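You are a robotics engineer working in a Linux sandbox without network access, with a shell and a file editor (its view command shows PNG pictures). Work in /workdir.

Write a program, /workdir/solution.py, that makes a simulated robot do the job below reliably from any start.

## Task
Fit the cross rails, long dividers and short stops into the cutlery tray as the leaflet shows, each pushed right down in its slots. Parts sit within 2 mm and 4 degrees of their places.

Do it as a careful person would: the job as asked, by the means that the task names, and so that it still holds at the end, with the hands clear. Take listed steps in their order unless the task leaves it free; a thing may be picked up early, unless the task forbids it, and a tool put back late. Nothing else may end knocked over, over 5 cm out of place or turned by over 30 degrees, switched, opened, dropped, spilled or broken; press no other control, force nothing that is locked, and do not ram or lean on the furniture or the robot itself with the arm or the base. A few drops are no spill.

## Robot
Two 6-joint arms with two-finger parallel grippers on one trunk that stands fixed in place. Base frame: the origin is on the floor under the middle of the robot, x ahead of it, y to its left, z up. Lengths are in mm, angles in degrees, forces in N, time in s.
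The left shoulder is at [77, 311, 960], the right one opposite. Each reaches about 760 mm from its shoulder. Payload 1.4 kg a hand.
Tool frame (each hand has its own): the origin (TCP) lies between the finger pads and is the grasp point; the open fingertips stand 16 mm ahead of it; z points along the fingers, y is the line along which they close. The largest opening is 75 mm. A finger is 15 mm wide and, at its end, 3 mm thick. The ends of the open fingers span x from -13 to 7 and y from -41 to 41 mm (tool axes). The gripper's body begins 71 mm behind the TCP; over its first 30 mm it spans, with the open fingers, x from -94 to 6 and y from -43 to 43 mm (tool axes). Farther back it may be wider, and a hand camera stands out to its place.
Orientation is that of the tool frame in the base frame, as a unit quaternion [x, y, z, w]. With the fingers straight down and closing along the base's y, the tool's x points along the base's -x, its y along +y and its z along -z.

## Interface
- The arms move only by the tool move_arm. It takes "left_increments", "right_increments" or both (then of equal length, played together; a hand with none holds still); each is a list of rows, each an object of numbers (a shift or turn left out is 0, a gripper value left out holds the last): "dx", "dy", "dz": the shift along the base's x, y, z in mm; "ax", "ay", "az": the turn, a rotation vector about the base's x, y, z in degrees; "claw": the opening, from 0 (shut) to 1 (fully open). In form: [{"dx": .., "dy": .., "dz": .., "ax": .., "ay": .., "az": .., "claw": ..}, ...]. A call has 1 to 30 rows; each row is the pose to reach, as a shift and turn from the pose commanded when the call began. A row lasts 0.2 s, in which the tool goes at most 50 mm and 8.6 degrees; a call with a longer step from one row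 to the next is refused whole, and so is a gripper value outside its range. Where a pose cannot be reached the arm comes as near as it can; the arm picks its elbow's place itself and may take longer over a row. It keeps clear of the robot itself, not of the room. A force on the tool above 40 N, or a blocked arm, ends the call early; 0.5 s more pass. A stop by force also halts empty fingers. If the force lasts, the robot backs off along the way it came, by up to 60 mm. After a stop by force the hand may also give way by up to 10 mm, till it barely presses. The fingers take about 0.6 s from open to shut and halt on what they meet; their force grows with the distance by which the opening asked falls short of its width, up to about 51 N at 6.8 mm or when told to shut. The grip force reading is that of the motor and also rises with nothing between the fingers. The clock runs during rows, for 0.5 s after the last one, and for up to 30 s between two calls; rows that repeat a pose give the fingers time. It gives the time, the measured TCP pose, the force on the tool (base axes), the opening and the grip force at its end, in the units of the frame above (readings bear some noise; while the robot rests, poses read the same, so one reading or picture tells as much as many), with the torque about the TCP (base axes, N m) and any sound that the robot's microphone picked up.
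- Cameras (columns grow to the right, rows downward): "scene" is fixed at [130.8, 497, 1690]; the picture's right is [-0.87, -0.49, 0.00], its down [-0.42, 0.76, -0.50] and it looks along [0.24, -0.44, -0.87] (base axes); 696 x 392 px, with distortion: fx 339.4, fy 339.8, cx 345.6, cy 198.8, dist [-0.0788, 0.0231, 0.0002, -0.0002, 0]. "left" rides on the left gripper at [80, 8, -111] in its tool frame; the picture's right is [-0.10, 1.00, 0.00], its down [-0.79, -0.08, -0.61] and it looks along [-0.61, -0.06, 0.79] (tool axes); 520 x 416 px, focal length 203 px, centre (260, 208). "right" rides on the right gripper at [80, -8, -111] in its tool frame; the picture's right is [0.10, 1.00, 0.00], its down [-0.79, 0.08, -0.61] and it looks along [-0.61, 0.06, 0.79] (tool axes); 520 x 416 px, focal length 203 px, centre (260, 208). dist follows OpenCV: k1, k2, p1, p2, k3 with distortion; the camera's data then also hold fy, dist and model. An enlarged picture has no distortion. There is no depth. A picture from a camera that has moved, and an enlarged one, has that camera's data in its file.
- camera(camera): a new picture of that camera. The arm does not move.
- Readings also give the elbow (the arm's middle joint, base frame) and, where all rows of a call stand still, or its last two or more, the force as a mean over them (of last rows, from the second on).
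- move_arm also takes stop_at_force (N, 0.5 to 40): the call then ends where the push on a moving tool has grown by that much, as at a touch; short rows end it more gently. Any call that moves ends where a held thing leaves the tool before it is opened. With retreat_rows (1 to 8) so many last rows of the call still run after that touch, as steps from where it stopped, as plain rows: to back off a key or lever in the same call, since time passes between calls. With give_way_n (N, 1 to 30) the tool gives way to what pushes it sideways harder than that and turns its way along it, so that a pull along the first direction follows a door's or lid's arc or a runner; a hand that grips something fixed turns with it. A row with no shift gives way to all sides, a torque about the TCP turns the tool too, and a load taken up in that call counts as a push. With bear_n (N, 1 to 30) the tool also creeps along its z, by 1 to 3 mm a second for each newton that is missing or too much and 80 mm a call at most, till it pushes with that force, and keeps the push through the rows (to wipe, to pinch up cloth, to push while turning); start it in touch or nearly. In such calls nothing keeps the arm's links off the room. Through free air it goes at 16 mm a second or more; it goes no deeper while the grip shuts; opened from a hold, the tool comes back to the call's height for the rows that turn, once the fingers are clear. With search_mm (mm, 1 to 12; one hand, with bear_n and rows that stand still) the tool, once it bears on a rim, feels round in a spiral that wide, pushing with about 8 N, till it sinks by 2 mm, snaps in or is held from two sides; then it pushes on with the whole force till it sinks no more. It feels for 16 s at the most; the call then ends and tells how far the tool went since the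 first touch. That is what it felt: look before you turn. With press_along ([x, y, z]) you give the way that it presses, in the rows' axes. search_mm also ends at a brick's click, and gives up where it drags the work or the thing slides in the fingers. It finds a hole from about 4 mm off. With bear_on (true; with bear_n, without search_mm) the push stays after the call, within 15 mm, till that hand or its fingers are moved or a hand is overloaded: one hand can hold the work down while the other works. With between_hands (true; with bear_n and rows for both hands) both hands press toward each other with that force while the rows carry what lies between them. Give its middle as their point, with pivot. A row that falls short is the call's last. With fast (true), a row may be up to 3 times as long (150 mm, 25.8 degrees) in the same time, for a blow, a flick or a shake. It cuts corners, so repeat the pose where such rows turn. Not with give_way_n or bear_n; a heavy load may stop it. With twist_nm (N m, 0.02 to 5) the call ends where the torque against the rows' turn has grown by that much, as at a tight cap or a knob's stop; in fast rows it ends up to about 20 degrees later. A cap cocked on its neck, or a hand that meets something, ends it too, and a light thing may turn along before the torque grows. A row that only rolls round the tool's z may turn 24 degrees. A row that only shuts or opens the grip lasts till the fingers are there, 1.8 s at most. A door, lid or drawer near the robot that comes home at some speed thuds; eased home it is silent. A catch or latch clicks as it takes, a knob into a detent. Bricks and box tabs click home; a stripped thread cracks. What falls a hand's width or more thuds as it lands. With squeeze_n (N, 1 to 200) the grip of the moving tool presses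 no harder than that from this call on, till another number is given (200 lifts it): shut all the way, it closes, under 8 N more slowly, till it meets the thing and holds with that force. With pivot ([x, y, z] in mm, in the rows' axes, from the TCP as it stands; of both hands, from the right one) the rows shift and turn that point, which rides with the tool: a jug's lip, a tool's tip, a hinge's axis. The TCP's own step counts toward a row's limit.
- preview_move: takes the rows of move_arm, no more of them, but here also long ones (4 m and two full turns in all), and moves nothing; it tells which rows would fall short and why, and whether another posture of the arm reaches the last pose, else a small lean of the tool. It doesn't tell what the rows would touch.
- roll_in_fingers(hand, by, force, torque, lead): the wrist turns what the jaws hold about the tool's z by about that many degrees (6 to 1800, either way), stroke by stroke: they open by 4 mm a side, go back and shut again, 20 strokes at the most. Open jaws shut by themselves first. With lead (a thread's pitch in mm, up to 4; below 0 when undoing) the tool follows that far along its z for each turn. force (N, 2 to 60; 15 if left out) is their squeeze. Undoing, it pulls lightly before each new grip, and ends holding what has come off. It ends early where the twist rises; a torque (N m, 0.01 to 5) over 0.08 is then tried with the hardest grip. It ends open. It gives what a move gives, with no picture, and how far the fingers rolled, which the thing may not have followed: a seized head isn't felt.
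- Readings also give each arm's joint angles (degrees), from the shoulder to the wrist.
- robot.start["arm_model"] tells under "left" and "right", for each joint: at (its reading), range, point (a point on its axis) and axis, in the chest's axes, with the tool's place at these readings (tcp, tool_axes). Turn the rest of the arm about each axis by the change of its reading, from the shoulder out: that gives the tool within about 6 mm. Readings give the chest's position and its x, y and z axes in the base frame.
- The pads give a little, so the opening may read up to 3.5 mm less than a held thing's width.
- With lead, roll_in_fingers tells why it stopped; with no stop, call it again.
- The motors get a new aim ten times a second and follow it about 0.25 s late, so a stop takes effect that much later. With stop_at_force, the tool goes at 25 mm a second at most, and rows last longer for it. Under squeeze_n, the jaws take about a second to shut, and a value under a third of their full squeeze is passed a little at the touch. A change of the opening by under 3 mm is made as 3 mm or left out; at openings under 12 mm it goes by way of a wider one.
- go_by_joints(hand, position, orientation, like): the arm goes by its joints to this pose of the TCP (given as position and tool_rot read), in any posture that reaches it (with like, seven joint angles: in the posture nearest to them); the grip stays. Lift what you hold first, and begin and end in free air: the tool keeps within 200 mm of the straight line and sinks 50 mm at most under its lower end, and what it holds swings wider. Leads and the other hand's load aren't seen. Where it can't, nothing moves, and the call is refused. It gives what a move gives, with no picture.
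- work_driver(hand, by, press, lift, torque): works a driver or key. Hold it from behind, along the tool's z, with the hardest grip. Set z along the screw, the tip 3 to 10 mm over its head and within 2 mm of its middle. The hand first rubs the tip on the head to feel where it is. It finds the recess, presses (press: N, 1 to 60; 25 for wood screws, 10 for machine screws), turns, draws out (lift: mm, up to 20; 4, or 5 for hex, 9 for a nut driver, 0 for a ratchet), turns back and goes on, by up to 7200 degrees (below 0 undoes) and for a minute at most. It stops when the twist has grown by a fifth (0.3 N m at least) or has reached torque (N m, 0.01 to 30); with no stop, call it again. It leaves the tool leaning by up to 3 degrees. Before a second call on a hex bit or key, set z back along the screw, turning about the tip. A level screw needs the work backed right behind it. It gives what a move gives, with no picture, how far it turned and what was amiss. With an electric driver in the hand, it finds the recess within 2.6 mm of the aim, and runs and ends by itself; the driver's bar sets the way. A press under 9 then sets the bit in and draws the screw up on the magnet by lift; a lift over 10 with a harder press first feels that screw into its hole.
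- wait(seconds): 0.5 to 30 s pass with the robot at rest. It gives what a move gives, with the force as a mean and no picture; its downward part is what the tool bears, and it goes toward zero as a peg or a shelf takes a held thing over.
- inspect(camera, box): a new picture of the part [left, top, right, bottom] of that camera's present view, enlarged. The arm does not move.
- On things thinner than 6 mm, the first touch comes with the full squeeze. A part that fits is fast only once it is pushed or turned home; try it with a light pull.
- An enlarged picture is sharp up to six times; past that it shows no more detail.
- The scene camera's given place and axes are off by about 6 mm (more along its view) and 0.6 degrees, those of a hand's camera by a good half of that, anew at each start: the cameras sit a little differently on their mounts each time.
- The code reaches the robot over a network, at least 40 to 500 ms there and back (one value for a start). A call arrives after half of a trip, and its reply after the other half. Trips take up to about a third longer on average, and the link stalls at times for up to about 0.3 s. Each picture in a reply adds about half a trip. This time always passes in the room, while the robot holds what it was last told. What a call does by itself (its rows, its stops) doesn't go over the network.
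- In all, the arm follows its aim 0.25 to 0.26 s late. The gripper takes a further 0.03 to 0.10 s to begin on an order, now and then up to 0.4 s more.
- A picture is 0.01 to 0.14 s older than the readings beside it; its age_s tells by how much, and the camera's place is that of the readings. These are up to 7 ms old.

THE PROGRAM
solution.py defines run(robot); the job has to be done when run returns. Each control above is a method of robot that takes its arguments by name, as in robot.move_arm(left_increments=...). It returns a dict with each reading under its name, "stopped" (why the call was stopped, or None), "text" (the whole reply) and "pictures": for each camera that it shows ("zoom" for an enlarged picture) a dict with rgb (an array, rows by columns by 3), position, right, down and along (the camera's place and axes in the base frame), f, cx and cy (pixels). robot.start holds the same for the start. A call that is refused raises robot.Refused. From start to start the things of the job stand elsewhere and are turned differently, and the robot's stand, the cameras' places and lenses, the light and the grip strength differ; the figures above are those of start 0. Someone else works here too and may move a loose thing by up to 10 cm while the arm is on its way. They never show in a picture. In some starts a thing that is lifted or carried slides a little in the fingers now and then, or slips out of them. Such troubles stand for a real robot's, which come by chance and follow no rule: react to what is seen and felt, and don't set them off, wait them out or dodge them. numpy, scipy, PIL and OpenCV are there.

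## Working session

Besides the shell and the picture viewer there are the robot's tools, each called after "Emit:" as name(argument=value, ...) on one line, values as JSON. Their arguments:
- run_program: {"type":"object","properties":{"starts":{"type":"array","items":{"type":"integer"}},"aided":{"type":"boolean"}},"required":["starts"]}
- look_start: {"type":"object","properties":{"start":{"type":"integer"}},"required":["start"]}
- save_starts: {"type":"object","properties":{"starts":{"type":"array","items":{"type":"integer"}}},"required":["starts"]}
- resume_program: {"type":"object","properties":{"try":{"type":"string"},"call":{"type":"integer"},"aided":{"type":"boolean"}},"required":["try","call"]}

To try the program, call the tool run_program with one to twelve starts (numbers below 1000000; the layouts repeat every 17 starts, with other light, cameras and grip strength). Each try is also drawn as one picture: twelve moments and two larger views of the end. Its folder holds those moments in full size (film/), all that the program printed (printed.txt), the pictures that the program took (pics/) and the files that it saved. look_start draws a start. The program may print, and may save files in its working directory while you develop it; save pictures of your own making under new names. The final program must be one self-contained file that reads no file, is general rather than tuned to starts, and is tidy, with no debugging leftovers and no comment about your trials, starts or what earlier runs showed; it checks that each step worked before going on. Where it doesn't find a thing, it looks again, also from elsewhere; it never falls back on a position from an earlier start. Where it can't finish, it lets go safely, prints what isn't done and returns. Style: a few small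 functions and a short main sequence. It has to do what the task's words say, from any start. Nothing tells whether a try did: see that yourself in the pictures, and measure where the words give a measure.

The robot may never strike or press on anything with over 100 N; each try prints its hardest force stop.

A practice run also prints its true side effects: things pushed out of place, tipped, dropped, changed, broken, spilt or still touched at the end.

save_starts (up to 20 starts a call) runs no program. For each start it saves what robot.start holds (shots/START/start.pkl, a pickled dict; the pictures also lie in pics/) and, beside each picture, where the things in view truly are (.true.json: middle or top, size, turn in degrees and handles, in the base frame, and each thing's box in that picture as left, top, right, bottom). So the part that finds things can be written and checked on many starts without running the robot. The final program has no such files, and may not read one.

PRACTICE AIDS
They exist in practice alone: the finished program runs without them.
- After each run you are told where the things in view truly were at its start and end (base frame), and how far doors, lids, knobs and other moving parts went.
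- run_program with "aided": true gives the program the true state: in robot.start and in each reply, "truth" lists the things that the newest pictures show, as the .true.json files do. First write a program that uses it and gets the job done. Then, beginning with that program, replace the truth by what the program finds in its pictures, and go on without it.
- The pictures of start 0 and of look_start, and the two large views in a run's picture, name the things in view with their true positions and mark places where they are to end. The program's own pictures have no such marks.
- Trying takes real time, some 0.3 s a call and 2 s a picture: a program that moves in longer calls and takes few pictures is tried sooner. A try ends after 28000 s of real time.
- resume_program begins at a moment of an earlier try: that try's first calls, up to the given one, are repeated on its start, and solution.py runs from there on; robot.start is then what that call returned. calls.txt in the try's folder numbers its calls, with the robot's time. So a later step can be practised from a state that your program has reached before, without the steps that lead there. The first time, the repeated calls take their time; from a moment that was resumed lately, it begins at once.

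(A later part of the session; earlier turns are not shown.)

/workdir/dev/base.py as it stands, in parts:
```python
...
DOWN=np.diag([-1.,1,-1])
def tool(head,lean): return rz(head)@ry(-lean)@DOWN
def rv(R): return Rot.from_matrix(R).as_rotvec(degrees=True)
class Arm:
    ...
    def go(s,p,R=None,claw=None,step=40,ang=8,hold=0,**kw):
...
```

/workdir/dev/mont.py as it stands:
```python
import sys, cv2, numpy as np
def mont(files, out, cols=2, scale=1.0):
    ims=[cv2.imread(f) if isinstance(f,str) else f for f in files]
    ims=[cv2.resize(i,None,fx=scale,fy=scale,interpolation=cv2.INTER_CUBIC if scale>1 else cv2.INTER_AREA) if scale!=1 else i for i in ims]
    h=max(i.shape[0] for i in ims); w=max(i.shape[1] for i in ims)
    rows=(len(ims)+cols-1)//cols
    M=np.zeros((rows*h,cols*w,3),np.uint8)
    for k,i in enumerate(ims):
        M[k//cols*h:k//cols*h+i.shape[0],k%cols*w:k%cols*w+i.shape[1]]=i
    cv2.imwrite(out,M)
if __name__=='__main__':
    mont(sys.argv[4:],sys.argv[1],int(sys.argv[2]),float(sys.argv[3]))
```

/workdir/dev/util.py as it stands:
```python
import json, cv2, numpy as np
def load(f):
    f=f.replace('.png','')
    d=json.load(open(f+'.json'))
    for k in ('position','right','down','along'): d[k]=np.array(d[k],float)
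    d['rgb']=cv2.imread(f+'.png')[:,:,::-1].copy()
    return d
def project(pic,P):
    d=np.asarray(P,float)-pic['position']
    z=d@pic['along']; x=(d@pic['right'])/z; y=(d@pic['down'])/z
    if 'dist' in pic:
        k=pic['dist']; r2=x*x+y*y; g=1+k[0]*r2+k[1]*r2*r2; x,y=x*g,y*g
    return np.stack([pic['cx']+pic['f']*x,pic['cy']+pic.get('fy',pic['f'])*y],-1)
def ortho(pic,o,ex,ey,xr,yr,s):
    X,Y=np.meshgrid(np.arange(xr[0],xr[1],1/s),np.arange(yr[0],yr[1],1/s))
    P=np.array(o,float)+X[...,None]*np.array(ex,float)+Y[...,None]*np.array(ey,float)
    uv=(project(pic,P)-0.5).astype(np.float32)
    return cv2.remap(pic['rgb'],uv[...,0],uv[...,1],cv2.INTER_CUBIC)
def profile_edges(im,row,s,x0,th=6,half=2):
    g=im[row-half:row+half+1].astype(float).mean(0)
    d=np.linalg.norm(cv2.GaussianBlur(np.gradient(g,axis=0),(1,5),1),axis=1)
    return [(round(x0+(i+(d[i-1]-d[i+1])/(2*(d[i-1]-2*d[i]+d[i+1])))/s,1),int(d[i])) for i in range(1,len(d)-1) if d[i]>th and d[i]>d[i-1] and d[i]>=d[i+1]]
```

View /tmp/a.png

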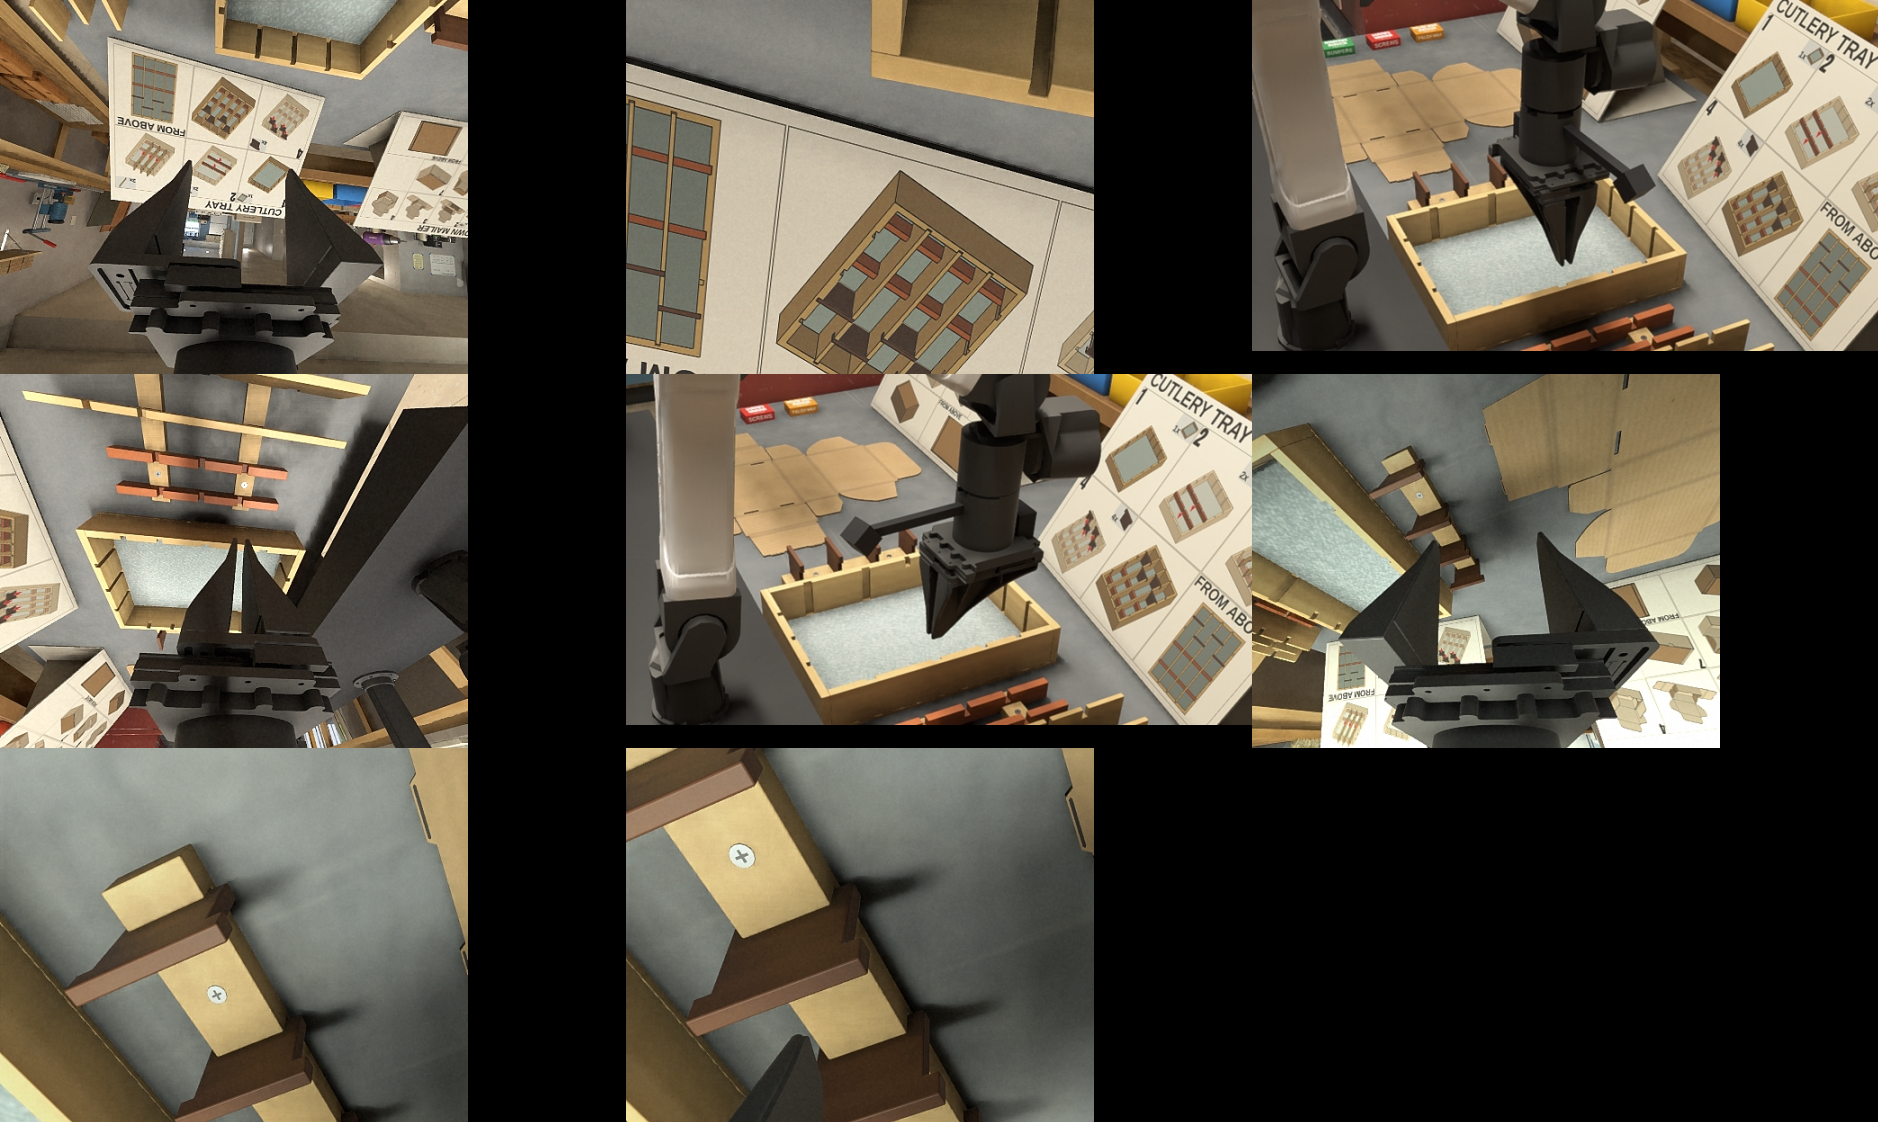

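```bash
cd /workdir; ls runs/006_start1/pics/*.png; cat > /tmp/t.py <<'EOF'
import sys; sys.path.insert(0,'dev')
from util import *
from mont import mont
a=cv2.imread('runs/004_start0/pics/011_zoom.png')[90:340,150:480][::-1,::-1]
import glob
f=sorted(glob.glob('runs/006_start1/pics/*_zoom.png'))
b=cv2.imread(f[2])[130:380,430:696]
c=cv2.imread(f[2])[60:310,200:480]
mont([a,b,c],'/tmp/a.png',3,2)
EOF
python3 /tmp/t.py
```

```text
runs/006_start1/pics/000_left.png
runs/006_start1/pics/000_right.png
runs/006_start1/pics/000_scene.png
runs/006_start1/pics/003_right.png
runs/006_start1/pics/004_zoom.png
runs/006_start1/pics/007_scene.png
runs/006_start1/pics/009_zoom.png
runs/006_start1/pics/010_right.png
runs/006_start1/pics/013_zoom.png
runs/006_start1/pics/015_left.png
runs/006_start1/pics/016_zoom.png
runs/006_start1/pics/017_zoom.png
```

View /tmp/a.png

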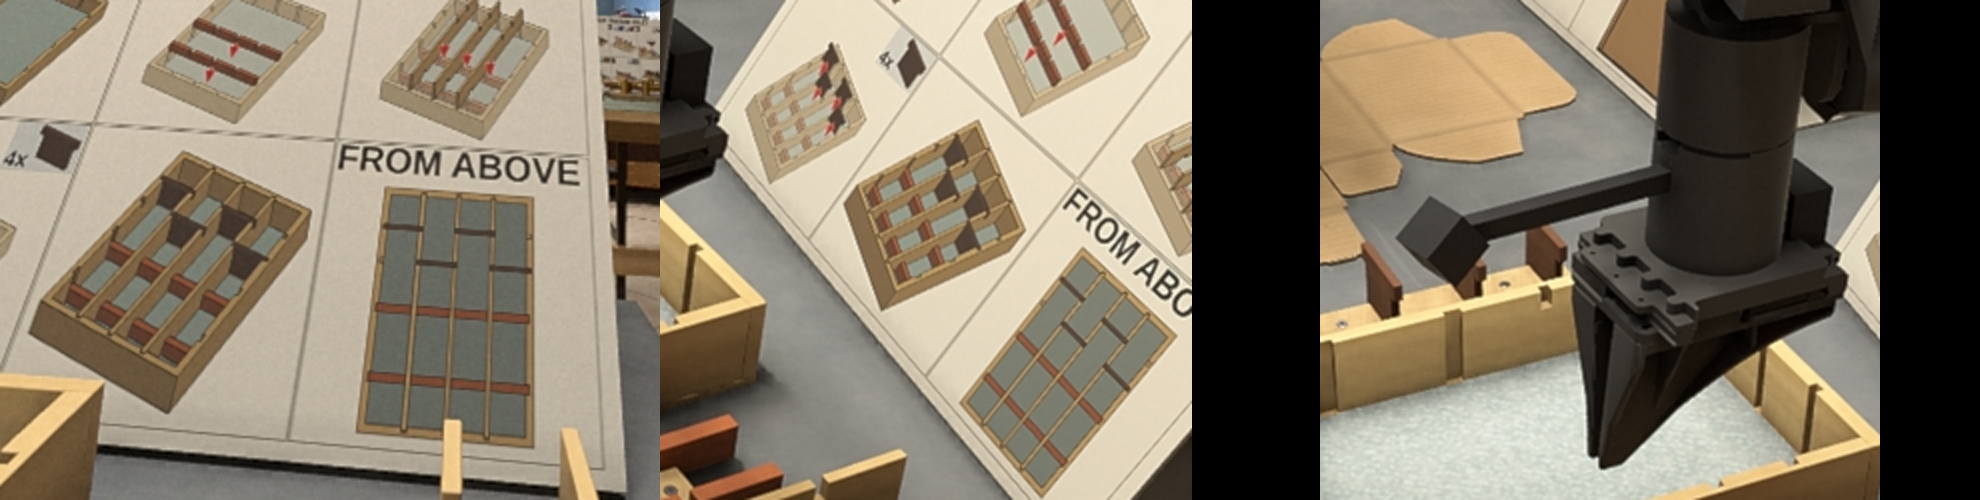

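```bash
cd /workdir; cat > dev/vis.py <<'EOF'
import cv2
import numpy as np
from scipy.spatial.transform import Rotation

TABLE_COLOUR = (120, 123, 127)
WOOD = ((225, 190, 120), (130, 98, 54))
FELT = ((180, 196, 196), (130, 98, 54))
RED = ((200, 110, 70), (105, 48, 28))
BROWN = ((118, 76, 60), (62, 37, 27))
RAIL_X, STOP_X, DIVIDER_Y = (-90, -10), (50, 95), (51.5, 0, -51.5)


def pose(position=(0, 0, 0), turn=(0, 0, 0)):
    matrix = np.eye(4)
    matrix[:3, :3] = Rotation.from_rotvec(turn, degrees=True).as_matrix()
    matrix[:3, 3] = position
    return matrix


def twist(matrix):
    return np.r_[matrix[:3, 3], Rotation.from_matrix(matrix[:3, :3]).as_rotvec(degrees=True)]


def apply(matrix, points):
    return np.asarray(points, float) @ matrix[:3, :3].T + matrix[:3, 3]


def unit(vectors):
    return vectors / (np.linalg.norm(vectors, axis=-1, keepdims=True) + 1e-12)


inv = np.linalg.inv


class Shape:
    """A block with cuts, as boxes and as points along its edges. The origin is the middle of its foot."""

    def __init__(self, name, size, cuts, colours, spacing):
        self.name, self.size, self.colours = name, np.array(size, float), colours
        x, y, z = self.size
        block = np.array([(-x / 2, x / 2), (-y / 2, y / 2), (0, z)])
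        cuts = np.sort(np.array(cuts, float), axis=2).clip(block[:, :1], block[:, 1:])
        grid = [np.unique(np.r_[block[a], cuts[:, a].ravel()]) for a in range(3)]
        middles = np.stack(np.meshgrid(*[(g[1:] + g[:-1]) / 2 for g in grid], indexing='ij'), -1)[..., None, :]
        solid = ~((middles > cuts[:, :, 0]) & (middles < cuts[:, :, 1])).all(-1).any(-1)
        self.boxes = self.merge_cells(grid, solid.copy())
        self.points, self.tangents = self.sample_edges(grid, np.pad(solid, 1).astype(int), spacing)

    @staticmethod
    def merge_cells(grid, solid):
        boxes = []
        while solid.any():
            low = np.argwhere(solid)[0]
            high = low + 1
            for axis in np.eye(3, dtype=int):
                while (high + axis <= solid.shape).all() and solid[tuple(map(slice, low, high + axis))].all():
                    high = high + axis
            solid[tuple(map(slice, low, high))] = False
            boxes.append([[grid[a][corner[a]] for a in range(3)] for corner in (low, high)])
        return np.array(boxes)

    @staticmethod
    def sample_edges(grid, solid, spacing):
        points, tangents = [], []
        for axis in range(3):
            b, c = [a for a in range(3) if a != axis]
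            cells = np.moveaxis(solid, axis, -1)
            odd = (cells[1:, 1:] + cells[:-1, 1:] + cells[1:, :-1] + cells[:-1, :-1]) % 2
            for i, j in np.argwhere(odd.any(-1)):
                for low, high in grid[axis][np.flatnonzero(np.diff(odd[i, j]))].reshape(-1, 2):
                    for along in np.linspace(low + 1.5, high - 1.5, max(3, int((high - low) / spacing))):
                        point = np.zeros(3)
                        point[[axis, b, c]] = along, grid[b][i], grid[c][j]
                        points.append(point)
                        tangents.append(np.eye(3)[axis])
        return np.array(points), np.array(tangents)


def span(middle, width):
    return middle - width / 2, middle + width / 2


TRAY = Shape('tray', (300, 220, 56),
             [((-140, 140), (-100, 100), (6, 56))]
             + [(span(x, 10.8), (-104, 104), (6, 56)) for x in RAIL_X]
             + [(span(x, 6.8), (-106, 106), (44, 56)) for x in STOP_X]
             + [((-144, 144), span(y, 6.8), (6, 56)) for y in DIVIDER_Y], WOOD, 6)
RAIL = Shape('cross rail', (207, 10, 22), [(span(x, 6.8), (-5, 5), (11, 22)) for x in DIVIDER_Y], RED, 4)
DIVIDER = Shape('long divider', (287, 6, 50),
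                [(span(x, 10.8), (-3, 3), (0, 11)) for x in RAIL_X]
                + [(span(x, 6.8), (-3, 3), (38, 50)) for x in STOP_X], WOOD, 5)
STOP = Shape('short stop', (56, 6, 50), [((s * 22, s * 28), (-3, 3), (0, 38)) for s in (1, -1)], BROWN, 2.5)


class Thing:
    def __init__(self, shape, place):
        self.shape, self.pose = shape, place


class View:
    """A picture with its lens; eye is the pose of the camera (x right, y down, z ahead)."""

    def __init__(self, picture):
        self.rgb = picture['rgb'].astype(np.float32)
        self.eye = pose(picture['position'])
        self.eye[:3, :3] = Rotation.from_matrix(np.c_[picture['right'], picture['down'], picture['along']]).as_matrix()
        self.focal = np.array([picture['f'], picture.get('fy', picture['f'])])
        self.centre = np.array([picture['cx'], picture['cy']]) - 0.5
        self.radial = picture.get('dist', (0, 0))[:2]
        self.size = np.array(self.rgb.shape[1::-1])

    def project(self, points):
        local = apply(inv(self.eye), points)
        flat = local[..., :2] / np.maximum(local[..., 2:], 1)
        r2 = np.minimum((flat ** 2).sum(-1, keepdims=True), 2)
        return flat * (1 + self.radial[0] * r2 + self.radial[1] * r2 ** 2) * self.focal + self.centre

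    def inside(self, pixels, margin=3):
        return ((pixels > margin) & (pixels < self.size - 1 - margin)).all(-1)


def sample(image, pixels):
    pixels = pixels.astype(np.float32)
    return cv2.remap(image, pixels[..., 0], pixels[..., 1], cv2.INTER_LINEAR, borderMode=cv2.BORDER_REPLICATE)


def cast(origin, targets, things):
    """For rays through the targets: how far they get (1 at the target) and the colour that they meet."""
    reach = np.full(len(targets), np.inf)
    colour = np.tile(np.array(TABLE_COLOUR, float), (len(targets), 1))
    for thing in things:
        back = inv(thing.pose)
        start = apply(back, origin)
        rays = apply(back, targets) - start + 1e-9
        ends = ((thing.shape.boxes - start)[:, :, :, None] / rays.T).astype(np.float32)
        entries, leave = np.minimum(ends[:, 0], ends[:, 1]), np.maximum(ends[:, 0], ends[:, 1]).min(1)
        enter = entries.max(1)
        enter = np.where((enter < leave) & (enter > 0), enter, np.inf)
        first, index = enter.argmin(0), np.arange(len(targets))
        distance = enter[first, index]
        top = np.abs(thing.pose[2, entries[first, :, index].argmax(1)]) > 0.7
        shade = np.where(top[:, None], *thing.shape.colours)
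        if thing.shape is TRAY:
            shade[top & (start[2] + np.minimum(distance, 9) * rays[:, 2] < 7)] = FELT[0]
        nearer = distance < reach
        reach[nearer], colour[nearer] = distance[nearer], shade[nearer]
    return reach, colour


def visible_edges(view, movers, things):
    """Edge points of the movers that the view shows, their normals in the picture and the colour step across."""
    points = np.vstack([apply(m.pose, m.shape.points) for m in movers])
    tangents = np.vstack([m.shape.tangents @ m.pose[:3, :3].T for m in movers])
    origin = view.eye[:3, 3]
    keep = view.inside(view.project(points)) & (np.abs((unit(points - origin) * tangents).sum(1)) < 0.97)
    points, tangents = points[keep], tangents[keep]
    distance = np.linalg.norm(points - origin, axis=1)
    keep = cast(origin, points, things)[0] > 1 - 0.5 / distance
    points, tangents, distance = points[keep], tangents[keep], distance[keep]
    aside = unit(np.cross(tangents, points - origin)) * np.maximum(0.6, 1.2 * distance / view.focal[0])[:, None]
    step = np.log(cast(origin, points + aside, things)[1] / cast(origin, points - aside, things)[1])
    keep = np.linalg.norm(step, axis=1) > 0.3
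    points, tangents, aside, step = points[keep], tangents[keep], aside[keep], step[keep]
    pixels = view.project(points)
    normals = unit(view.project(points + 0.1 * tangents) - pixels)[:, ::-1] * (1, -1)
    normals *= np.sign(((view.project(points + aside) - pixels) * normals).sum(1, keepdims=True))
    return points, normals, unit(step)


def find_edges(view, pixels, normals, steps, reach):
    """How far along each normal the expected colour step lies, and how clear it is (0 to 1)."""
    offsets = np.arange(-reach - 2, reach + 2.01, 0.5)
    line = pixels[:, None] + offsets[:, None] * normals[:, None]
    along = (normals[:, ::-1] * (1, -1))[:, None]
    colours = sum(sample(view.rgb, line + shift * along) for shift in (-1.5, 0, 1.5)) / 3
    rise = colours[:, 4:] + colours[:, 3:-1] - colours[:, 1:-3] - colours[:, :-4]
    level = colours.mean(1, keepdims=True) + 15
    rise = (rise / level * steps[:, None]).sum(-1)
    before, here, after = rise[:, :-2], rise[:, 1:-1], rise[:, 2:]
    offsets = offsets[3:-3]
    clear = np.where((here >= before) & (here > after), np.clip(here / 0.5, 0, 2), 0)
    best = (np.sqrt(clear) * np.exp(-(offsets / (reach + 1)) ** 2)).argmax(1)
    before, here, after, clear = (a[np.arange(len(best)), best] for a in (before, here, after, clear))
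    fraction = np.clip((before - after) / (2 * np.minimum(before - 2 * here + after, -1e-9)), -1, 1)
    return offsets[best] + 0.5 * fraction, np.clip(clear * 1.3 - 0.3, 0, 1)


def match(views, movers, things, frame, spread, reaches=(6, 3, 2)):
    """The rigid motion that lays the movers on their edges, and the share of the edges that then fit.

    spread is the expected size of its shifts (mm) and turns (degrees) in the given frame."""
    motion, state = np.eye(4), np.zeros(6)
    edges = [(view, *visible_edges(view, movers, things)) for view in views]
    edges = [edge for edge in edges if len(edge[1])]
    if sum(len(edge[1]) for edge in edges) < 12:
        return motion, 0.0, np.eye(6)
    prior = np.diag(1 / np.array(spread, float) ** 2)
    nudges = [frame @ pose(*np.split(0.01 * e, 2)) @ inv(frame) for e in np.eye(6)]
    for reach in reaches:
        slopes, gaps, clear = [], [], []
        for view, points, normals, steps in edges:
            points = apply(motion, points)
            pixels = view.project(points)
            gap, weight = find_edges(view, pixels, normals, steps, reach)
            slopes.append(np.transpose([((view.project(apply(n, points)) - pixels) * normals).sum(1) / 0.01 for n in nudges]))
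            gaps.append(gap)
            clear.append(weight)
        slopes, gaps, clear = np.vstack(slopes), np.concatenate(gaps), np.concatenate(clear)
        change = np.zeros(6)
        for scale in np.geomspace(reach, max(0.5, reach / 5), 6):
            weight = clear / (1 + ((gaps - slopes @ change) / scale) ** 2) ** 2 / (2 * scale) ** 2
            normal = (slopes.T * weight) @ slopes + prior
            change = np.linalg.solve(normal, (slopes.T * weight) @ gaps - prior @ state)
        state += change
        motion = frame @ pose(state[:3], state[3:]) @ inv(frame)
    share = np.mean((np.abs(gaps - slopes @ change) < 1.2) & (clear > 0.1))
    return motion, share, inv(normal)


def slide_eye(view, movers, things, reach, rolls):
    """Pan, tilt and roll the camera until the movers' edges lie on the picture's."""
    points, normals, steps = visible_edges(view, movers, things)
    if len(points) < 12:
        return
    chosen = slice(None, None, max(1, len(points) // 300))
    points, normals, steps = apply(inv(view.eye), points[chosen]), normals[chosen], steps[chosen]
    soft = np.log(cv2.GaussianBlur(view.rgb, (0, 0), 1.5) + 15)
    stride = np.degrees(3 / view.focal[0])
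    pans = np.arange(-reach, reach + 1e-6, stride)
    turns = np.stack(np.meshgrid(pans, pans, rolls), -1).reshape(-1, 3)
    matrices = Rotation.from_rotvec(turns, degrees=True).as_matrix()
    pixels = view.project(apply(view.eye, points @ matrices))
    rise = ((sample(soft, pixels + 2 * normals) - sample(soft, pixels - 2 * normals)) * steps).sum(-1)
    score = (np.clip(rise, -0.1, 0.35) * view.inside(pixels)).mean(1)
    view.eye = view.eye @ pose(turn=turns[score.argmax()])


def locate_eye(views, movers, things, spread=(10, 10, 10, 4, 4, 4), reaches=(6, 3, 2)):
    motion, share, cov = match(views, movers, things, views[0].eye, spread, reaches)
    eye = inv(motion) @ views[0].eye
    for view in views:
        view.eye = eye
    return share, cov
EOF
cat > dev/draw.py <<'EOF'
import cv2, numpy as np
def overlay(V,view,movers,things,scale=1.5):
    im=cv2.resize(view.rgb.astype(np.uint8)[:,:,::-1],None,fx=scale,fy=scale,interpolation=cv2.INTER_CUBIC)
    pts,nor,st=V.visible_edges(view,movers,things)
    if len(pts)==0: return im
    px=view.project(pts); gap,w=V.find_edges(view,px,nor,st,2)
    for p,g,c in zip(px,gap,w):
        q=((p+0.5)*scale-0.5)*16
        cv2.circle(im,(int(q[0]),int(q[1])),16,(0,255,0) if abs(g)<1.2 and c>.1 else (255,0,255),-1,cv2.LINE_AA,4)
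    return im
def truth_things(V,th):
    S={'cutlery tray':(V.TRAY,90),'cross rail':(V.RAIL,0),'long divider':(V.DIVIDER,90),'short stop':(V.STOP,0)}
    out=[]
    for t in th:
        if t['name'] in S:
            s,a=S[t['name']]
            out.append(V.Thing(s,V.pose((t['centre'][0],t['centre'][1],t['foot_top_z'][0]),(0,0,t['yaw']+a))))
    return out
def start_things(V,i):
    import json
    th={}
    for c in ['scene','left','right']:
        for t in json.load(open(f'/workdir/shots/{i%17}/pics/000_{c}.true.json'))['things']: th[(t['name'],tuple(t['centre']))]=t
    return truth_things(V,list(th.values()))
EOF
cat > /tmp/t.py <<'EOF'
import sys,time; sys.path.insert(0,'dev')
import vis as V, numpy as np
from util import load
from draw import *
from mont import mont
np.set_printoptions(precision=2,suppress=True,linewidth=200)
print([(len(s.boxes),len(s.points)) for s in (V.TRAY,V.RAIL,V.DIVIDER,V.STOP)])
ims=[]
for st,f in [(5,'runs/005_start5/pics/015_right'),(1,'runs/006_start1/pics/010_right'),(1,'runs/006_start1/pics/015_left'),(1,'runs/006_start1/pics/017_zoom')]:
    T=start_things(V,st); v=V.View(load(f)); e0=v.eye.copy(); t=time.time()
    if 'zoom' in f: v.eye=last
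    else: V.slide_eye(v,T,T,7,(-4,-2,0,2,4))
    t1=time.time()
    for k in range(2): sh,cov=V.locate_eye([v],T,T)
    last=v.eye
    print(f,sh,V.twist(V.inv(e0)@v.eye),np.sqrt(np.diag(cov)),t1-t,time.time()-t1)
    ims.append(overlay(V,v,T,T))
mont(ims,'/tmp/a.png',2,1)
EOF
python3 /tmp/t.py
```

```text
[(31, 1316), (5, 316), (7, 382), (2, 190)]
runs/005_start5/pics/015_right 0.8195876288659794 [-0.13 -1.09  0.53 -0.23 -0.84  1.59] [0.26 0.31 0.14 0.06 0.04 0.02] 0.166595458984375 0.16588711738586426
runs/006_start1/pics/010_right 0.757919904363419 [-11.87  -2.62   7.32  -0.6    2.35  -0.7 ] [0.44 0.3  0.15 0.06 0.07 0.05] 0.1344461441040039 0.13773536682128906
runs/006_start1/pics/015_left 0.6767772511848341 [ 8.44  6.08 13.82  2.94  2.58  2.29] [0.31 0.33 0.25 0.08 0.06 0.04] 0.11081409454345703 0.10566306114196777
runs/006_start1/pics/017_zoom 0.6324110671936759 [ 7.95 10.12 14.18  3.83  2.57  2.82] [0.36 0.56 0.23 0.12 0.08 0.11] 4.0531158447265625e-06 0.030196189880371094
```

View /tmp/a.png

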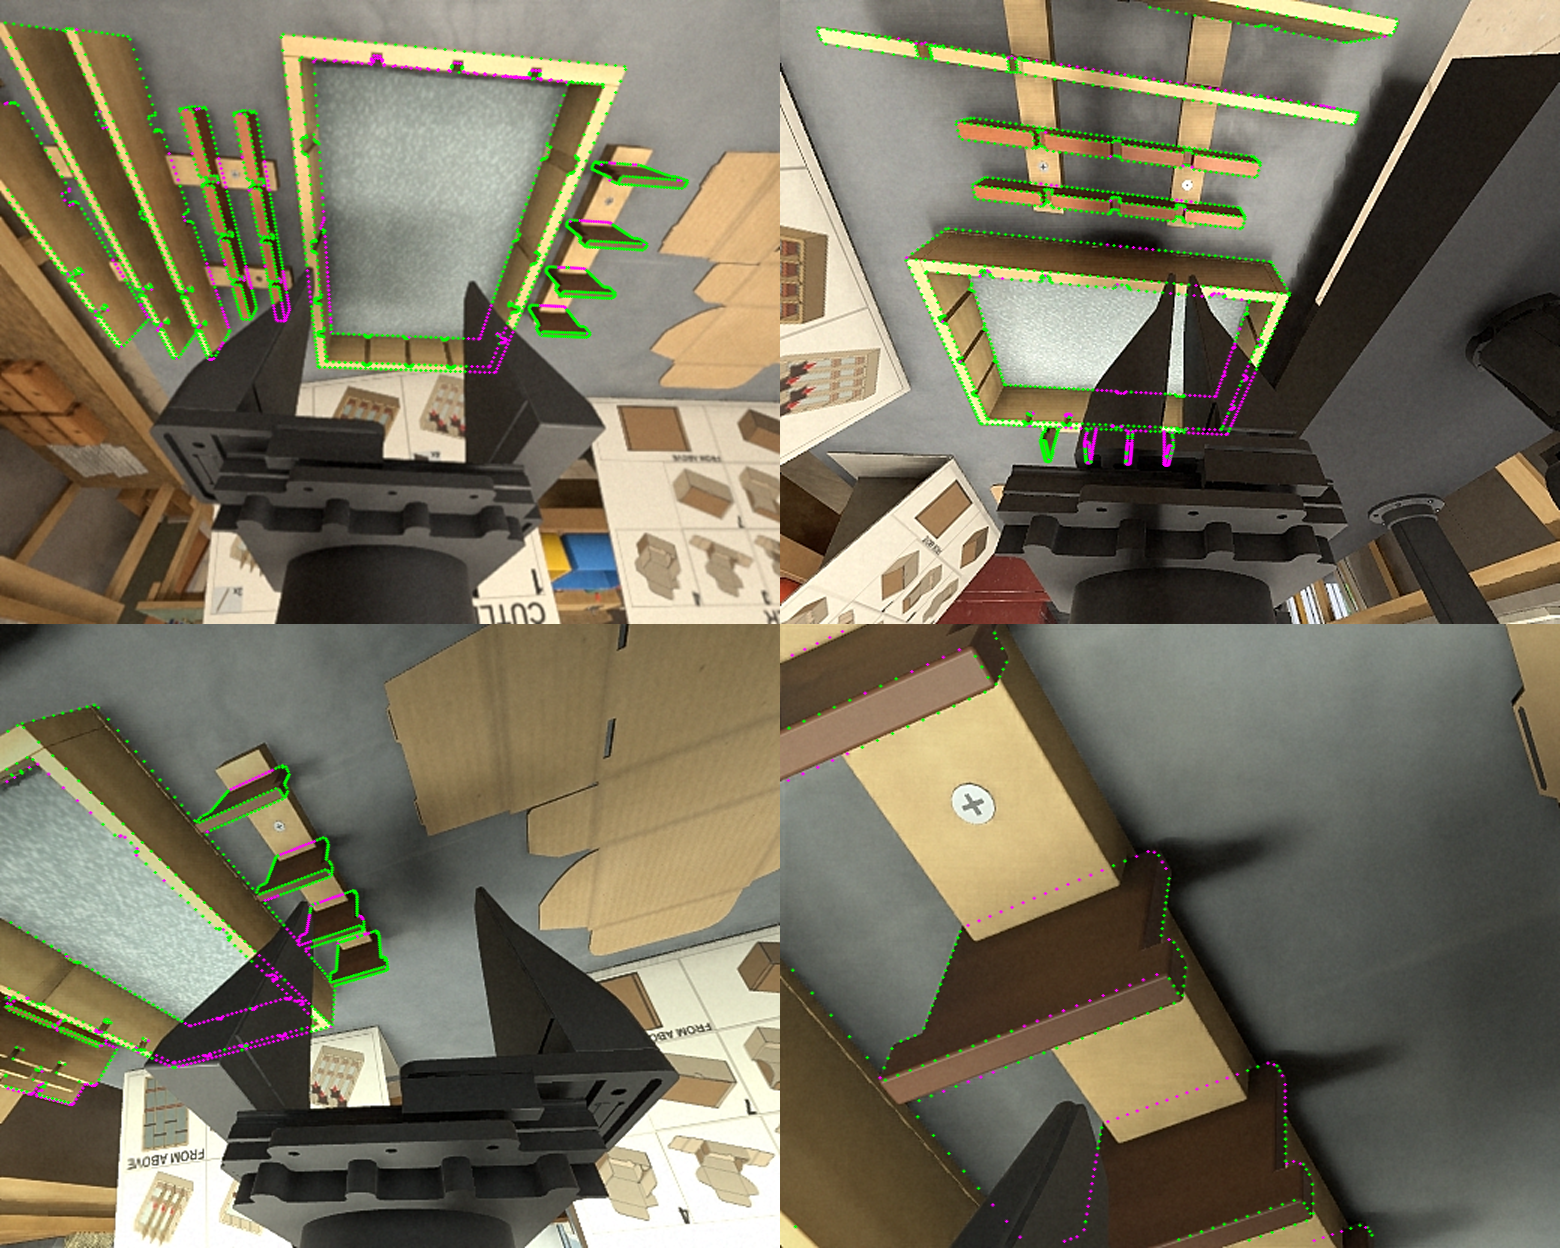

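```bash
cd /workdir; cat dev/base.py > solution.py; cat >> solution.py <<'EOF'
import pickle
def run(robot):
    R=Arm(robot,'right'); L=Arm(robot,'left')
    log=[]
    def snap(A,tag):
        r=robot.camera(camera=A.side)
        if not log: print(r.keys(), r['text'])
        log.append((tag,A.side,{k:v for k,v in A.r.items() if k!='pictures'},r['pictures'][A.side]))
    def rel(A,rows,tag,**kw):
        p0,Q0=A.pose()
        A.r=robot.move_arm(**{A.side+'_increments':rows},**kw)
        p1,Q1=A.pose()
        print(tag,(p1-p0).round(1),rv(Q1@Q0.T).round(2),A.r[A.side+'_wrist_force'],A.r[A.side+'_moment'],A.r[A.side+'_joint angles'],A.r['stopped'])
    L.go([250,400,1000],DOWN)
    for p,h,l in [((400,-100,950),0,10),((440,-160,880),0,0),((440,-240,860),0,15),((400,-20,900),0,20),((400,60,870),0,30),((400,0,950),45,20),((360,20,860),90,10),((430,20,850),90,25),((500,-40,860),90,30),((400,-100,900),90,0),((350,-100,950),20,0),((450,-280,900),0,30)]:
        R.go(p,tool(h,l)); snap(R,'pose')
    R.go((390,-10,850),tool(0,15)); snap(R,'small')
    for row in [{'dy':5},{'dy':5},{'dy':-5},{'dy':-5},{'dx':5},{'dx':5},{'dx':-5},{'dx':-5},{'dz':-5},{'dz':-5},{'dz':5},{'dz':5},{'az':2},{'az':-2}]:
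        rel(R,[row],str(row)); snap(R,'small')
    R.go((390,-10,790),tool(0,15),claw=0)
    R.go((390,-10,775),tool(0,15))
    for k in range(12):
        rel(R,[{'dz':-1.5},{'dz':-3},{'dz':-3},{'dz':-3}],'press')
        if k%2: snap(R,'press')
        if R.r['stopped'] or R.r['right_wrist_force'][2]>22: break
    for k in range(8):
        rel(R,[{'dy':1.5},{'dy':3},{'dy':3},{'dy':3}],'drag')
        if k%2: snap(R,'drag')
    R.go((390,-10,900),tool(0,15))
    R.go((250,-400,1000),DOWN,claw=1)
    for p,h,l in [((400,200,950),0,10),((360,207,860),-90,0),((470,207,860),-90,10),((520,207,840),-90,20),((500,112,860),-90,20),((480,20,860),-90,30),((400,100,900),-45,15),((400,80,870),0,20),((350,150,950),-20,0)]:
        L.go(p,tool(h,l)); snap(L,'pose')
    pickle.dump((robot.start['arm_model'],log),open('log.pkl','wb'))
EOF
```

```text
(no output)
```

Emit:
run_program(starts=[2])

```text
start 2: the program ran to its end; ended at 85 s after 107 calls; force stops 0; side effects: none; picture: runs/007_start2/film.png
truly, at the start (base frame, mm): cutlery tray middle [445.0, 35.0, 768.0], turned -90.0 degrees; cross rail middle [445.0, -120.0, 756.0], turned 0.0 degrees; cross rail middle [445.0, -160.0, 756.0], turned 0.0 degrees; long divider middle [445.0, -200.0, 770.0], turned -90.0 degrees; long divider middle [445.0, -240.0, 770.0], turned -90.0 degrees; long divider middle [450.0, -307.0, 765.0], turned -91.0 degrees; short stop middle [363.0, 207.0, 770.0], turned -90.0 degrees; short stop middle [418.0, 207.0, 770.0], turned -90.0 degrees; short stop middle [473.0, 207.0, 770.0], turned -90.0 degrees; short stop middle [528.0, 207.0, 770.0], turned -90.0 degrees; brown mailer right inner wall middle [395.0, 334.0, 741.0], turned to 0.0 degrees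 (shut 90.0, open 0.0); brown mailer right wall top middle [395.0, 367.0, 741.0], turned to 0.0 degrees (shut 90.0, open 0.0); brown mailer right front ear middle [309.0, 410.0, 741.0], turned to -0.0 degrees (shut 90.0, open 0.0); brown mailer right outer wall middle [395.0, 401.0, 741.0], turned to -0.0 degrees (shut 90.0, open 0.0); brown mailer right back ear middle [481.0, 410.0, 741.0], turned to 0.0 degrees (shut 90.0, open 0.0)
truly, at the end (base frame, mm): cutlery tray middle [445.0, 35.0, 768.0], turned -90.0 degrees; cross rail middle [445.0, -120.0, 756.0], turned 0.0 degrees; cross rail middle [445.0, -160.0, 756.0], turned 0.0 degrees; long divider middle [445.0, -200.0, 770.0], turned -90.0 degrees; long divider middle [445.0, -240.0, 770.0], turned -90.0 degrees; long divider middle [450.0, -307.0, 765.0], turned -91.0 degrees; short stop middle [363.0, 207.0, 770.0], turned -90.0 degrees; short stop middle [418.0, 207.0, 770.0], turned -90.0 degrees; short stop middle [473.0, 207.0, 770.0], turned -90.0 degrees; short stop middle [528.0, 207.0, 770.0], turned -90.0 degrees; brown mailer right inner wall middle [395.0, 334.0, 741.0], turned to 0.0 degrees (shut 90.0, open 0.0); brown mailer right wall top middle [395.0, 367.0, 741.0], turned to 0.0 degrees (shut 90.0, open 0.0); brown mailer right outer wall middle [395.0, 401.0, 741.0], turned to -0.0 degrees (shut 90.0, open 0.0); brown mailer right front ear middle [309.0, 410.0, 741.0], turned to -0.0 degrees (shut 90.0, open 0.0); brown mailer right back ear middle [481.0, 410.0, 741.0], turned to 0.0 degrees (shut 90.0, open 0.0); brown mailer right lid wing middle [568.0, 420.0, 741.0], turned to 0.0 degrees (shut 90.0, open 0.0)
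truly, parts that move: brown mailer right inner wall turns from 90 (shut) to 0 (open) degrees: 0 at the start, 0 to 0 on the way, 0 at the end; brown mailer right wall top turns from 90 (shut) to 0 (open) degrees: 0 at the start, 0 to 0 on the way, 0 at the end; brown mailer right front ear turns from 90 (shut) to 0 (open) degrees: -0 at the start, -0 to -0 on the way, -0 at the end; brown mailer right outer wall turns from 90 (shut) to 0 (open) degrees: -0 at the start, -0 to -0 on the way, -0 at the end; brown mailer right back ear turns from 90 (shut) to 0 (open) degrees: 0 at the start, 0 to 0 on the way, 0 at the end; brown mailer front wall turns from 90 (shut) to 0 (open) degrees: 0 at the start, 0 to 0 on the way, 0 at the end; brown mailer right lid wing turns from 90 (shut) to 0 (open) degrees: 0 at the start, 0 to 0 on the way, 0 at the end
 None
press [ 0.   0.1 -0.2] [0. 0. 0.] [-1.6, -0.9, 11.2] [-0.06, 0.07, 0.0] [41.6, 46.1, 0.0, 90.0, 32.3, 100.0, 40.6] None
press [ 0.2 -0.2 -0.2] [-0.02 -0.    0.11] [-3.2, -3.8, 12.5] [-0.04, 0.01, -0.04] [41.5, 46.1, 0.0, 90.0, 32.3, 100.0, 40.6] None
press [-0.3  0.3 -0.2] [0. 0. 0.] [-3.2, -2.5, 12.4] [0.01, 0.03, -0.02] [41.6, 46.1, 0.0, 90.0, 32.3, 100.0, 40.6] None
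drag [-0.1  0.3  0. ] [-0.36  0.23  0.07] [-2.7, -2.1, 12.7] [0.02, 0.07, -0.03] [41.7, 46.4, 0.0, 89.3, 33.0, 100.1, 40.6] None
drag [-0.1  0.4 -0.1] [-0.58 -0.    0.04] [-3.1, -3.7, 12.5] [-0.05, 0.1, -0.02] [41.9, 46.8, 0.0, 88.5, 33.9, 100.6, 40.6] None
drag [-0.2  0.5  0. ] [-0.71  0.    0.14] [-2.1, -4.3, 13.1] [-0.03, 0.06, 0.01] [42.2, 47.2, 0.0, 87.8, 34.7, 101.0, 40.6] None
drag [-0.2  0.6  0.3] [-0.36  0.11  0.07] [-3.6, -4.4, 12.4] [-0.01, 0.08, 0.01] [42.3, 47.6, 0.0, 87.1, 35.4, 101.3, 40.6] None
drag [-0.1  0.5  0. ] [-0.71  0.    0.14] [-3.9, -5.3, 12.2] [-0.03, 0.08, 0.04] [42.6, 48.0, 0.0, 86.3, 36.2, 101.8, 40.8] None
drag [-0.1  0.4 -0.1] [-0.47  0.11  0.05] [-2.6, -4.8, 13.5] [-0.05, 0.04, 0.03] [42.7, 48.3, 0.0, 85.6, 36.9, 102.2, 40.9] None
drag [0.  0.3 0. ] [-0.45 -0.   -0.06] [-2.7, -4.7, 12.1] [-0.02, 0.06, 0.02] [42.9, 48.7, 0.0, 85.0, 37.6, 102.5, 41.0] None
drag [-0.1  0.3  0. ] [-0.7   0.11  0.02] [-3.3, -6.8, 13.0] [-0.03, 0.04, 0.05] [43.1, 49.1, 0.0, 84.1, 38.5, 102.9, 41.1] None
right cmd [390. -10. 900.] err [ -1.1  18.3 -30.5] [ 3.27 -0.17 -0.26] F [-0.3, -0.3, -2.2] w 0.0 None
right cmd [ 250. -400. 1000.] err [0.3 2.9 1. ] [ 0.46 -0.34 -0.57] F [-1.0, -0.1, -0.9] w 75.0 None
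left cmd [400. 200. 950.] err [-3.2  0.3 -0.7] [-0.46  0.13 -0.04] F [-4.1, 1.1, -1.0] w 75.0 None
left cmd [360. 207. 860.] err [ 2.  -0.8  0.4] [-0.32  0.16  0.65] F [3.0, -1.2, -1.1] w 75.0 None
left cmd [470. 207. 860.] err [-3.3  1.4  2. ] [ 0.43 -0.68 -0.35] F [-4.3, -0.5, -0.1] w 75.0 None
left cmd [520. 207. 840.] err [-0.7 -3.3 -1.1] [ 0.05  0.36 -0.31] F [-5.2, 1.0, -0.8] w 75.0 None
left cmd [500. 112. 860.] err [ 1.5  4.2 -7.8] [-0.36  0.61 -0.27] F [-2.4, 1.4, -0.9] w 75.0 None
left cmd [480.  20. 860.] err [ 1.7 -1.1  4.4] [ 0.43 -0.46  0.46] F [-6.2, 2.7, -0.5] w 75.0 None
left cmd [400. 100. 900.] err [ 2.2 -2.4  1.6] [-0.3  -0.43 -0.09] F [4.1, -1.3, 0.7] w 75.0 None
left cmd [400.  80. 870.] err [-1.1  1.3  2.5] [-0.41  0.08 -0.31] F [-2.6, 3.0, -0.8] w 75.0 None
left cmd [350. 150. 950.] err [-2.1  0.6 -6.3] [0.85 0.2  0.3 ] F [-0.8, -0.4, -0.9] w 75.0 None
```

```bash
cd /workdir; ls runs/007*; grep -v "^right cmd\|^left cmd" runs/007*/printed.txt | cut -c1-200
```

```text
calls.txt
film
film.png
log.pkl
pics
printed.txt
solution.py
dict_keys(['stopped', 'text', 'taken', 'pictures']) taken
{'dy': 5} [-0.7  4.9  0.6] [0.11 0.11 0.02] [-1.0, -2.0, -1.0] [-0.03, -0.05, 0.02] [41.8, 38.6, 0.0, 81.2, 48.7, 99.8, 40.6] None
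{'dy': 5} [-0.6  4.6 -0.1] [0. 0. 0.] [0.0, -0.9, -0.5] [0.07, -0.01, 0.01] [42.3, 39.2, 0.0, 80.1, 49.3, 99.8, 41.1] None
{'dy': -5} [-0.4 -2.8 -2.7] [-0.23  0.24 -0.03] [1.3, 1.8, 0.3] [-0.01, 0.0, -0.07] [42.0, 39.2, 0.0, 80.8, 48.9, 99.8, 40.9] None
{'dy': -5} [-1.2 -5.4 -1.9] [-0.23  0.23 -0.03] [1.8, 1.6, -0.6] [-0.05, 0.01, -0.03] [41.6, 38.5, 0.0, 82.3, 48.3, 99.8, 40.5] None
{'dx': 5} [ 4.6 -2.3  1.9] [ 0.13 -0.23 -0.1 ] [-0.9, -1.3, -0.8] [-0.03, -0.03, -0.05] [41.1, 38.6, 0.0, 81.8, 48.4, 99.8, 40.0] None
{'dx': 5} [6.6 0.7 2.1] [ 0.24 -0.47 -0.08] [-4.0, -2.5, -0.5] [-0.01, -0.06, 0.03] [40.6, 39.2, 0.0, 80.2, 48.7, 99.7, 39.6] None
{'dx': -5} [-4.2 -0.9 -3.9] [-0.36  0.47  0.07] [1.2, 0.6, -0.3] [-0.02, 0.04, 0.03] [40.8, 39.1, 0.0, 81.3, 48.4, 99.8, 39.7] None
{'dx': -5} [-5.3 -1.2  0.1] [-0.01  0.11  0.11] [0.9, -0.2, 0.2] [0.02, 0.01, 0.01] [41.2, 38.2, 0.0, 82.7, 48.1, 99.8, 40.0] None
{'dz': -5} [ 0.1  1.5 -1.9] [ 0.23 -0.36  0.03] [1.6, 0.7, -0.1] [-0.01, 0.02, 0.0] [41.3, 38.2, 0.0, 83.2, 47.2, 99.8, 40.1] None
{'dz': -5} [ 0.8  0.  -3. ] [ 0.11 -0.11  0.02] [-0.1, 0.9, 0.8] [0.03, 0.02, 0.04] [41.2, 38.3, 0.0, 83.8, 46.3, 99.8, 40.1] None
{'dz': 5} [-1.7 -0.7  1. ] [-0.23  0.36 -0.03] [2.4, 0.9, -0.5] [-0.01, 0.0, -0.02] [41.3, 38.3, 0.0, 83.7, 46.9, 99.8, 40.1] None
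{'dz': 5} [-0.5 -1.1  2.5] [-0.23  0.34 -0.03] [-2.0, -1.3, -0.3] [0.01, -0.02, -0.02] [41.2, 38.2, 0.0, 83.1, 47.8, 99.8, 40.1] None
{'az': 2} [-0.4  0.5  0.6] [0.03 0.01 1.62] [-1.3, -1.9, -0.4] [0.05, 0.03, -0.03] [41.3, 38.1, 0.0, 83.1, 47.7, 99.5, 38.5] None
{'az': -2} [ 0.4  0.  -0.1] [ 0.3   0.11 -1.46] [-0.7, 0.5, -1.5] [0.02, 0.0, 0.07] [41.2, 38.2, 0.0, 83.1, 47.8, 99.4, 39.9] None
press [ 1.3  0.7 -2.6] [ 0.11 -0.23  0.02] [0.0, 0.1, 1.2] [-0.04, 0.02, 0.0] [41.5, 45.0, 0.0, 89.7, 33.7, 100.0, 40.6] None
press [ 0.1  0.2 -2.6] [ 0.02  0.11 -0.11] [0.1, -0.3, 0.3] [0.01, 0.04, 0.06] [41.5, 45.4, 0.0, 89.7, 33.3, 100.0, 40.6] None
press [-0.8  0.4 -2.3] [-0.02 -0.    0.11] [0.3, 0.3, 0.0] [-0.03, 0.04, 0.03] [41.5, 45.7, 0.0, 89.8, 32.9, 100.0, 40.6] None
press [ 0.3  0.3 -2.4] [ 0.11 -0.11  0.02] [0.0, -0.1, 2.6] [0.05, 0.02, -0.02] [41.6, 45.9, 0.0, 90.0, 32.5, 100.0, 40.7] None
press [-0.1  0.  -0.2] [0. 0. 0.] [1.0, 0.0, 4.1] [0.0, 0.01, -0.01] [41.6, 46.0, 0.0, 90.0, 32.4, 100.0, 40.7] None
press [ 0.1 -0.1 -0.1] [0. 0. 0.] [-0.5, -1.4, 4.0] [0.04, 0.04, 0.05] [41.6, 46.0, 0.0, 90.0, 32.4, 100.0, 40.7] None
press [ 0.  -0.1 -0.2] [0. 0. 0.] [-1.0, -1.0, 5.7] [-0.02, 0.06, -0.02] [41.6, 46.0, 0.0, 90.0, 32.4, 100.0, 40.7] None
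press [ 0.1 -0.1 -0.3] [-0.11  0.   -0.02] [-1.5, -1.9, 7.7] [0.0, 0.0, -0.01] [41.6, 46.0, 0.0, 90.0, 32.4, 100.0, 40.6] None
press [-0.1  0.1 -0.1] [0. 0. 0.] [-2.1, -1.4, 7.7] [0.02, 0.05, -0.03] [41.6, 46.0, 0.0, 90.0, 32.4, 100.0, 40.6] None
press [ 0.   0.1 -0.2] [0. 0. 0.] [-1.6, -0.9, 11.2] [-0.06, 0.07, 0.0] [41.6, 46.1, 0.0, 90.0, 32.3, 100.0, 40.6] None
press [ 0.2 -0.2 -0.2] [-0.02 -0.    0.11] [-3.2, -3.8, 12.5] [-0.04, 0.01, -0.04] [41.5, 46.1, 0.0, 90.0, 32.3, 100.0, 40.6] None
press [-0.3  0.3 -0.2] [0. 0. 0.] [-3.2, -2.5, 12.4] [0.01, 0.03, -0.02] [41.6, 46.1, 0.0, 90.0, 32.3, 100.0, 40.6] None
drag [-0.1  0.3  0. ] [-0.36  0.23  0.07] [-2.7, -2.1, 12.7] [0.02, 0.07, -0.03] [41.7, 46.4, 0.0, 89.3, 33.0, 100.1, 40.6] None
drag [-0.1  0.4 -0.1] [-0.58 -0.    0.04] [-3.1, -3.7, 12.5] [-0.05, 0.1, -0.02] [41.9, 46.8, 0.0, 88.5, 33.9, 100.6, 40.6] None
drag [-0.2  0.5  0. ] [-0.71  0.    0.14] [-2.1, -4.3, 13.1] [-0.03, 0.06, 0.01] [42.2, 47.2, 0.0, 87.8, 34.7, 101.0, 40.6] None
drag [-0.2  0.6  0.3] [-0.36  0.11  0.07] [-3.6, -4.4, 12.4] [-0.01, 0.08, 0.01] [42.3, 47.6, 0.0, 87.1, 35.4, 101.3, 40.6] None
drag [-0.1  0.5  0. ] [-0.71  0.    0.14] [-3.9, -5.3, 12.2] [-0.03, 0.08, 0.04] [42.6, 48.0, 0.0, 86.3, 36.2, 101.8, 40.8] None
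drag [-0.1  0.4 -0.1] [-0.47  0.11  0.05] [-2.6, -4.8, 13.5] [-0.05, 0.04, 0.03] [42.7, 48.3, 0.0, 85.6, 36.9, 102.2, 40.9] None
drag [0.  0.3 0. ] [-0.45 -0.   -0.06] [-2.7, -4.7, 12.1] [-0.02, 0.06, 0.02] [42.9, 48.7, 0.0, 85.0, 37.6, 102.5, 41.0] None
drag [-0.1  0.3  0. ] [-0.7   0.11  0.02] [-3.3, -6.8, 13.0] [-0.03, 0.04, 0.05] [43.1, 49.1, 0.0, 84.1, 38.5, 102.9, 41.1] None
```

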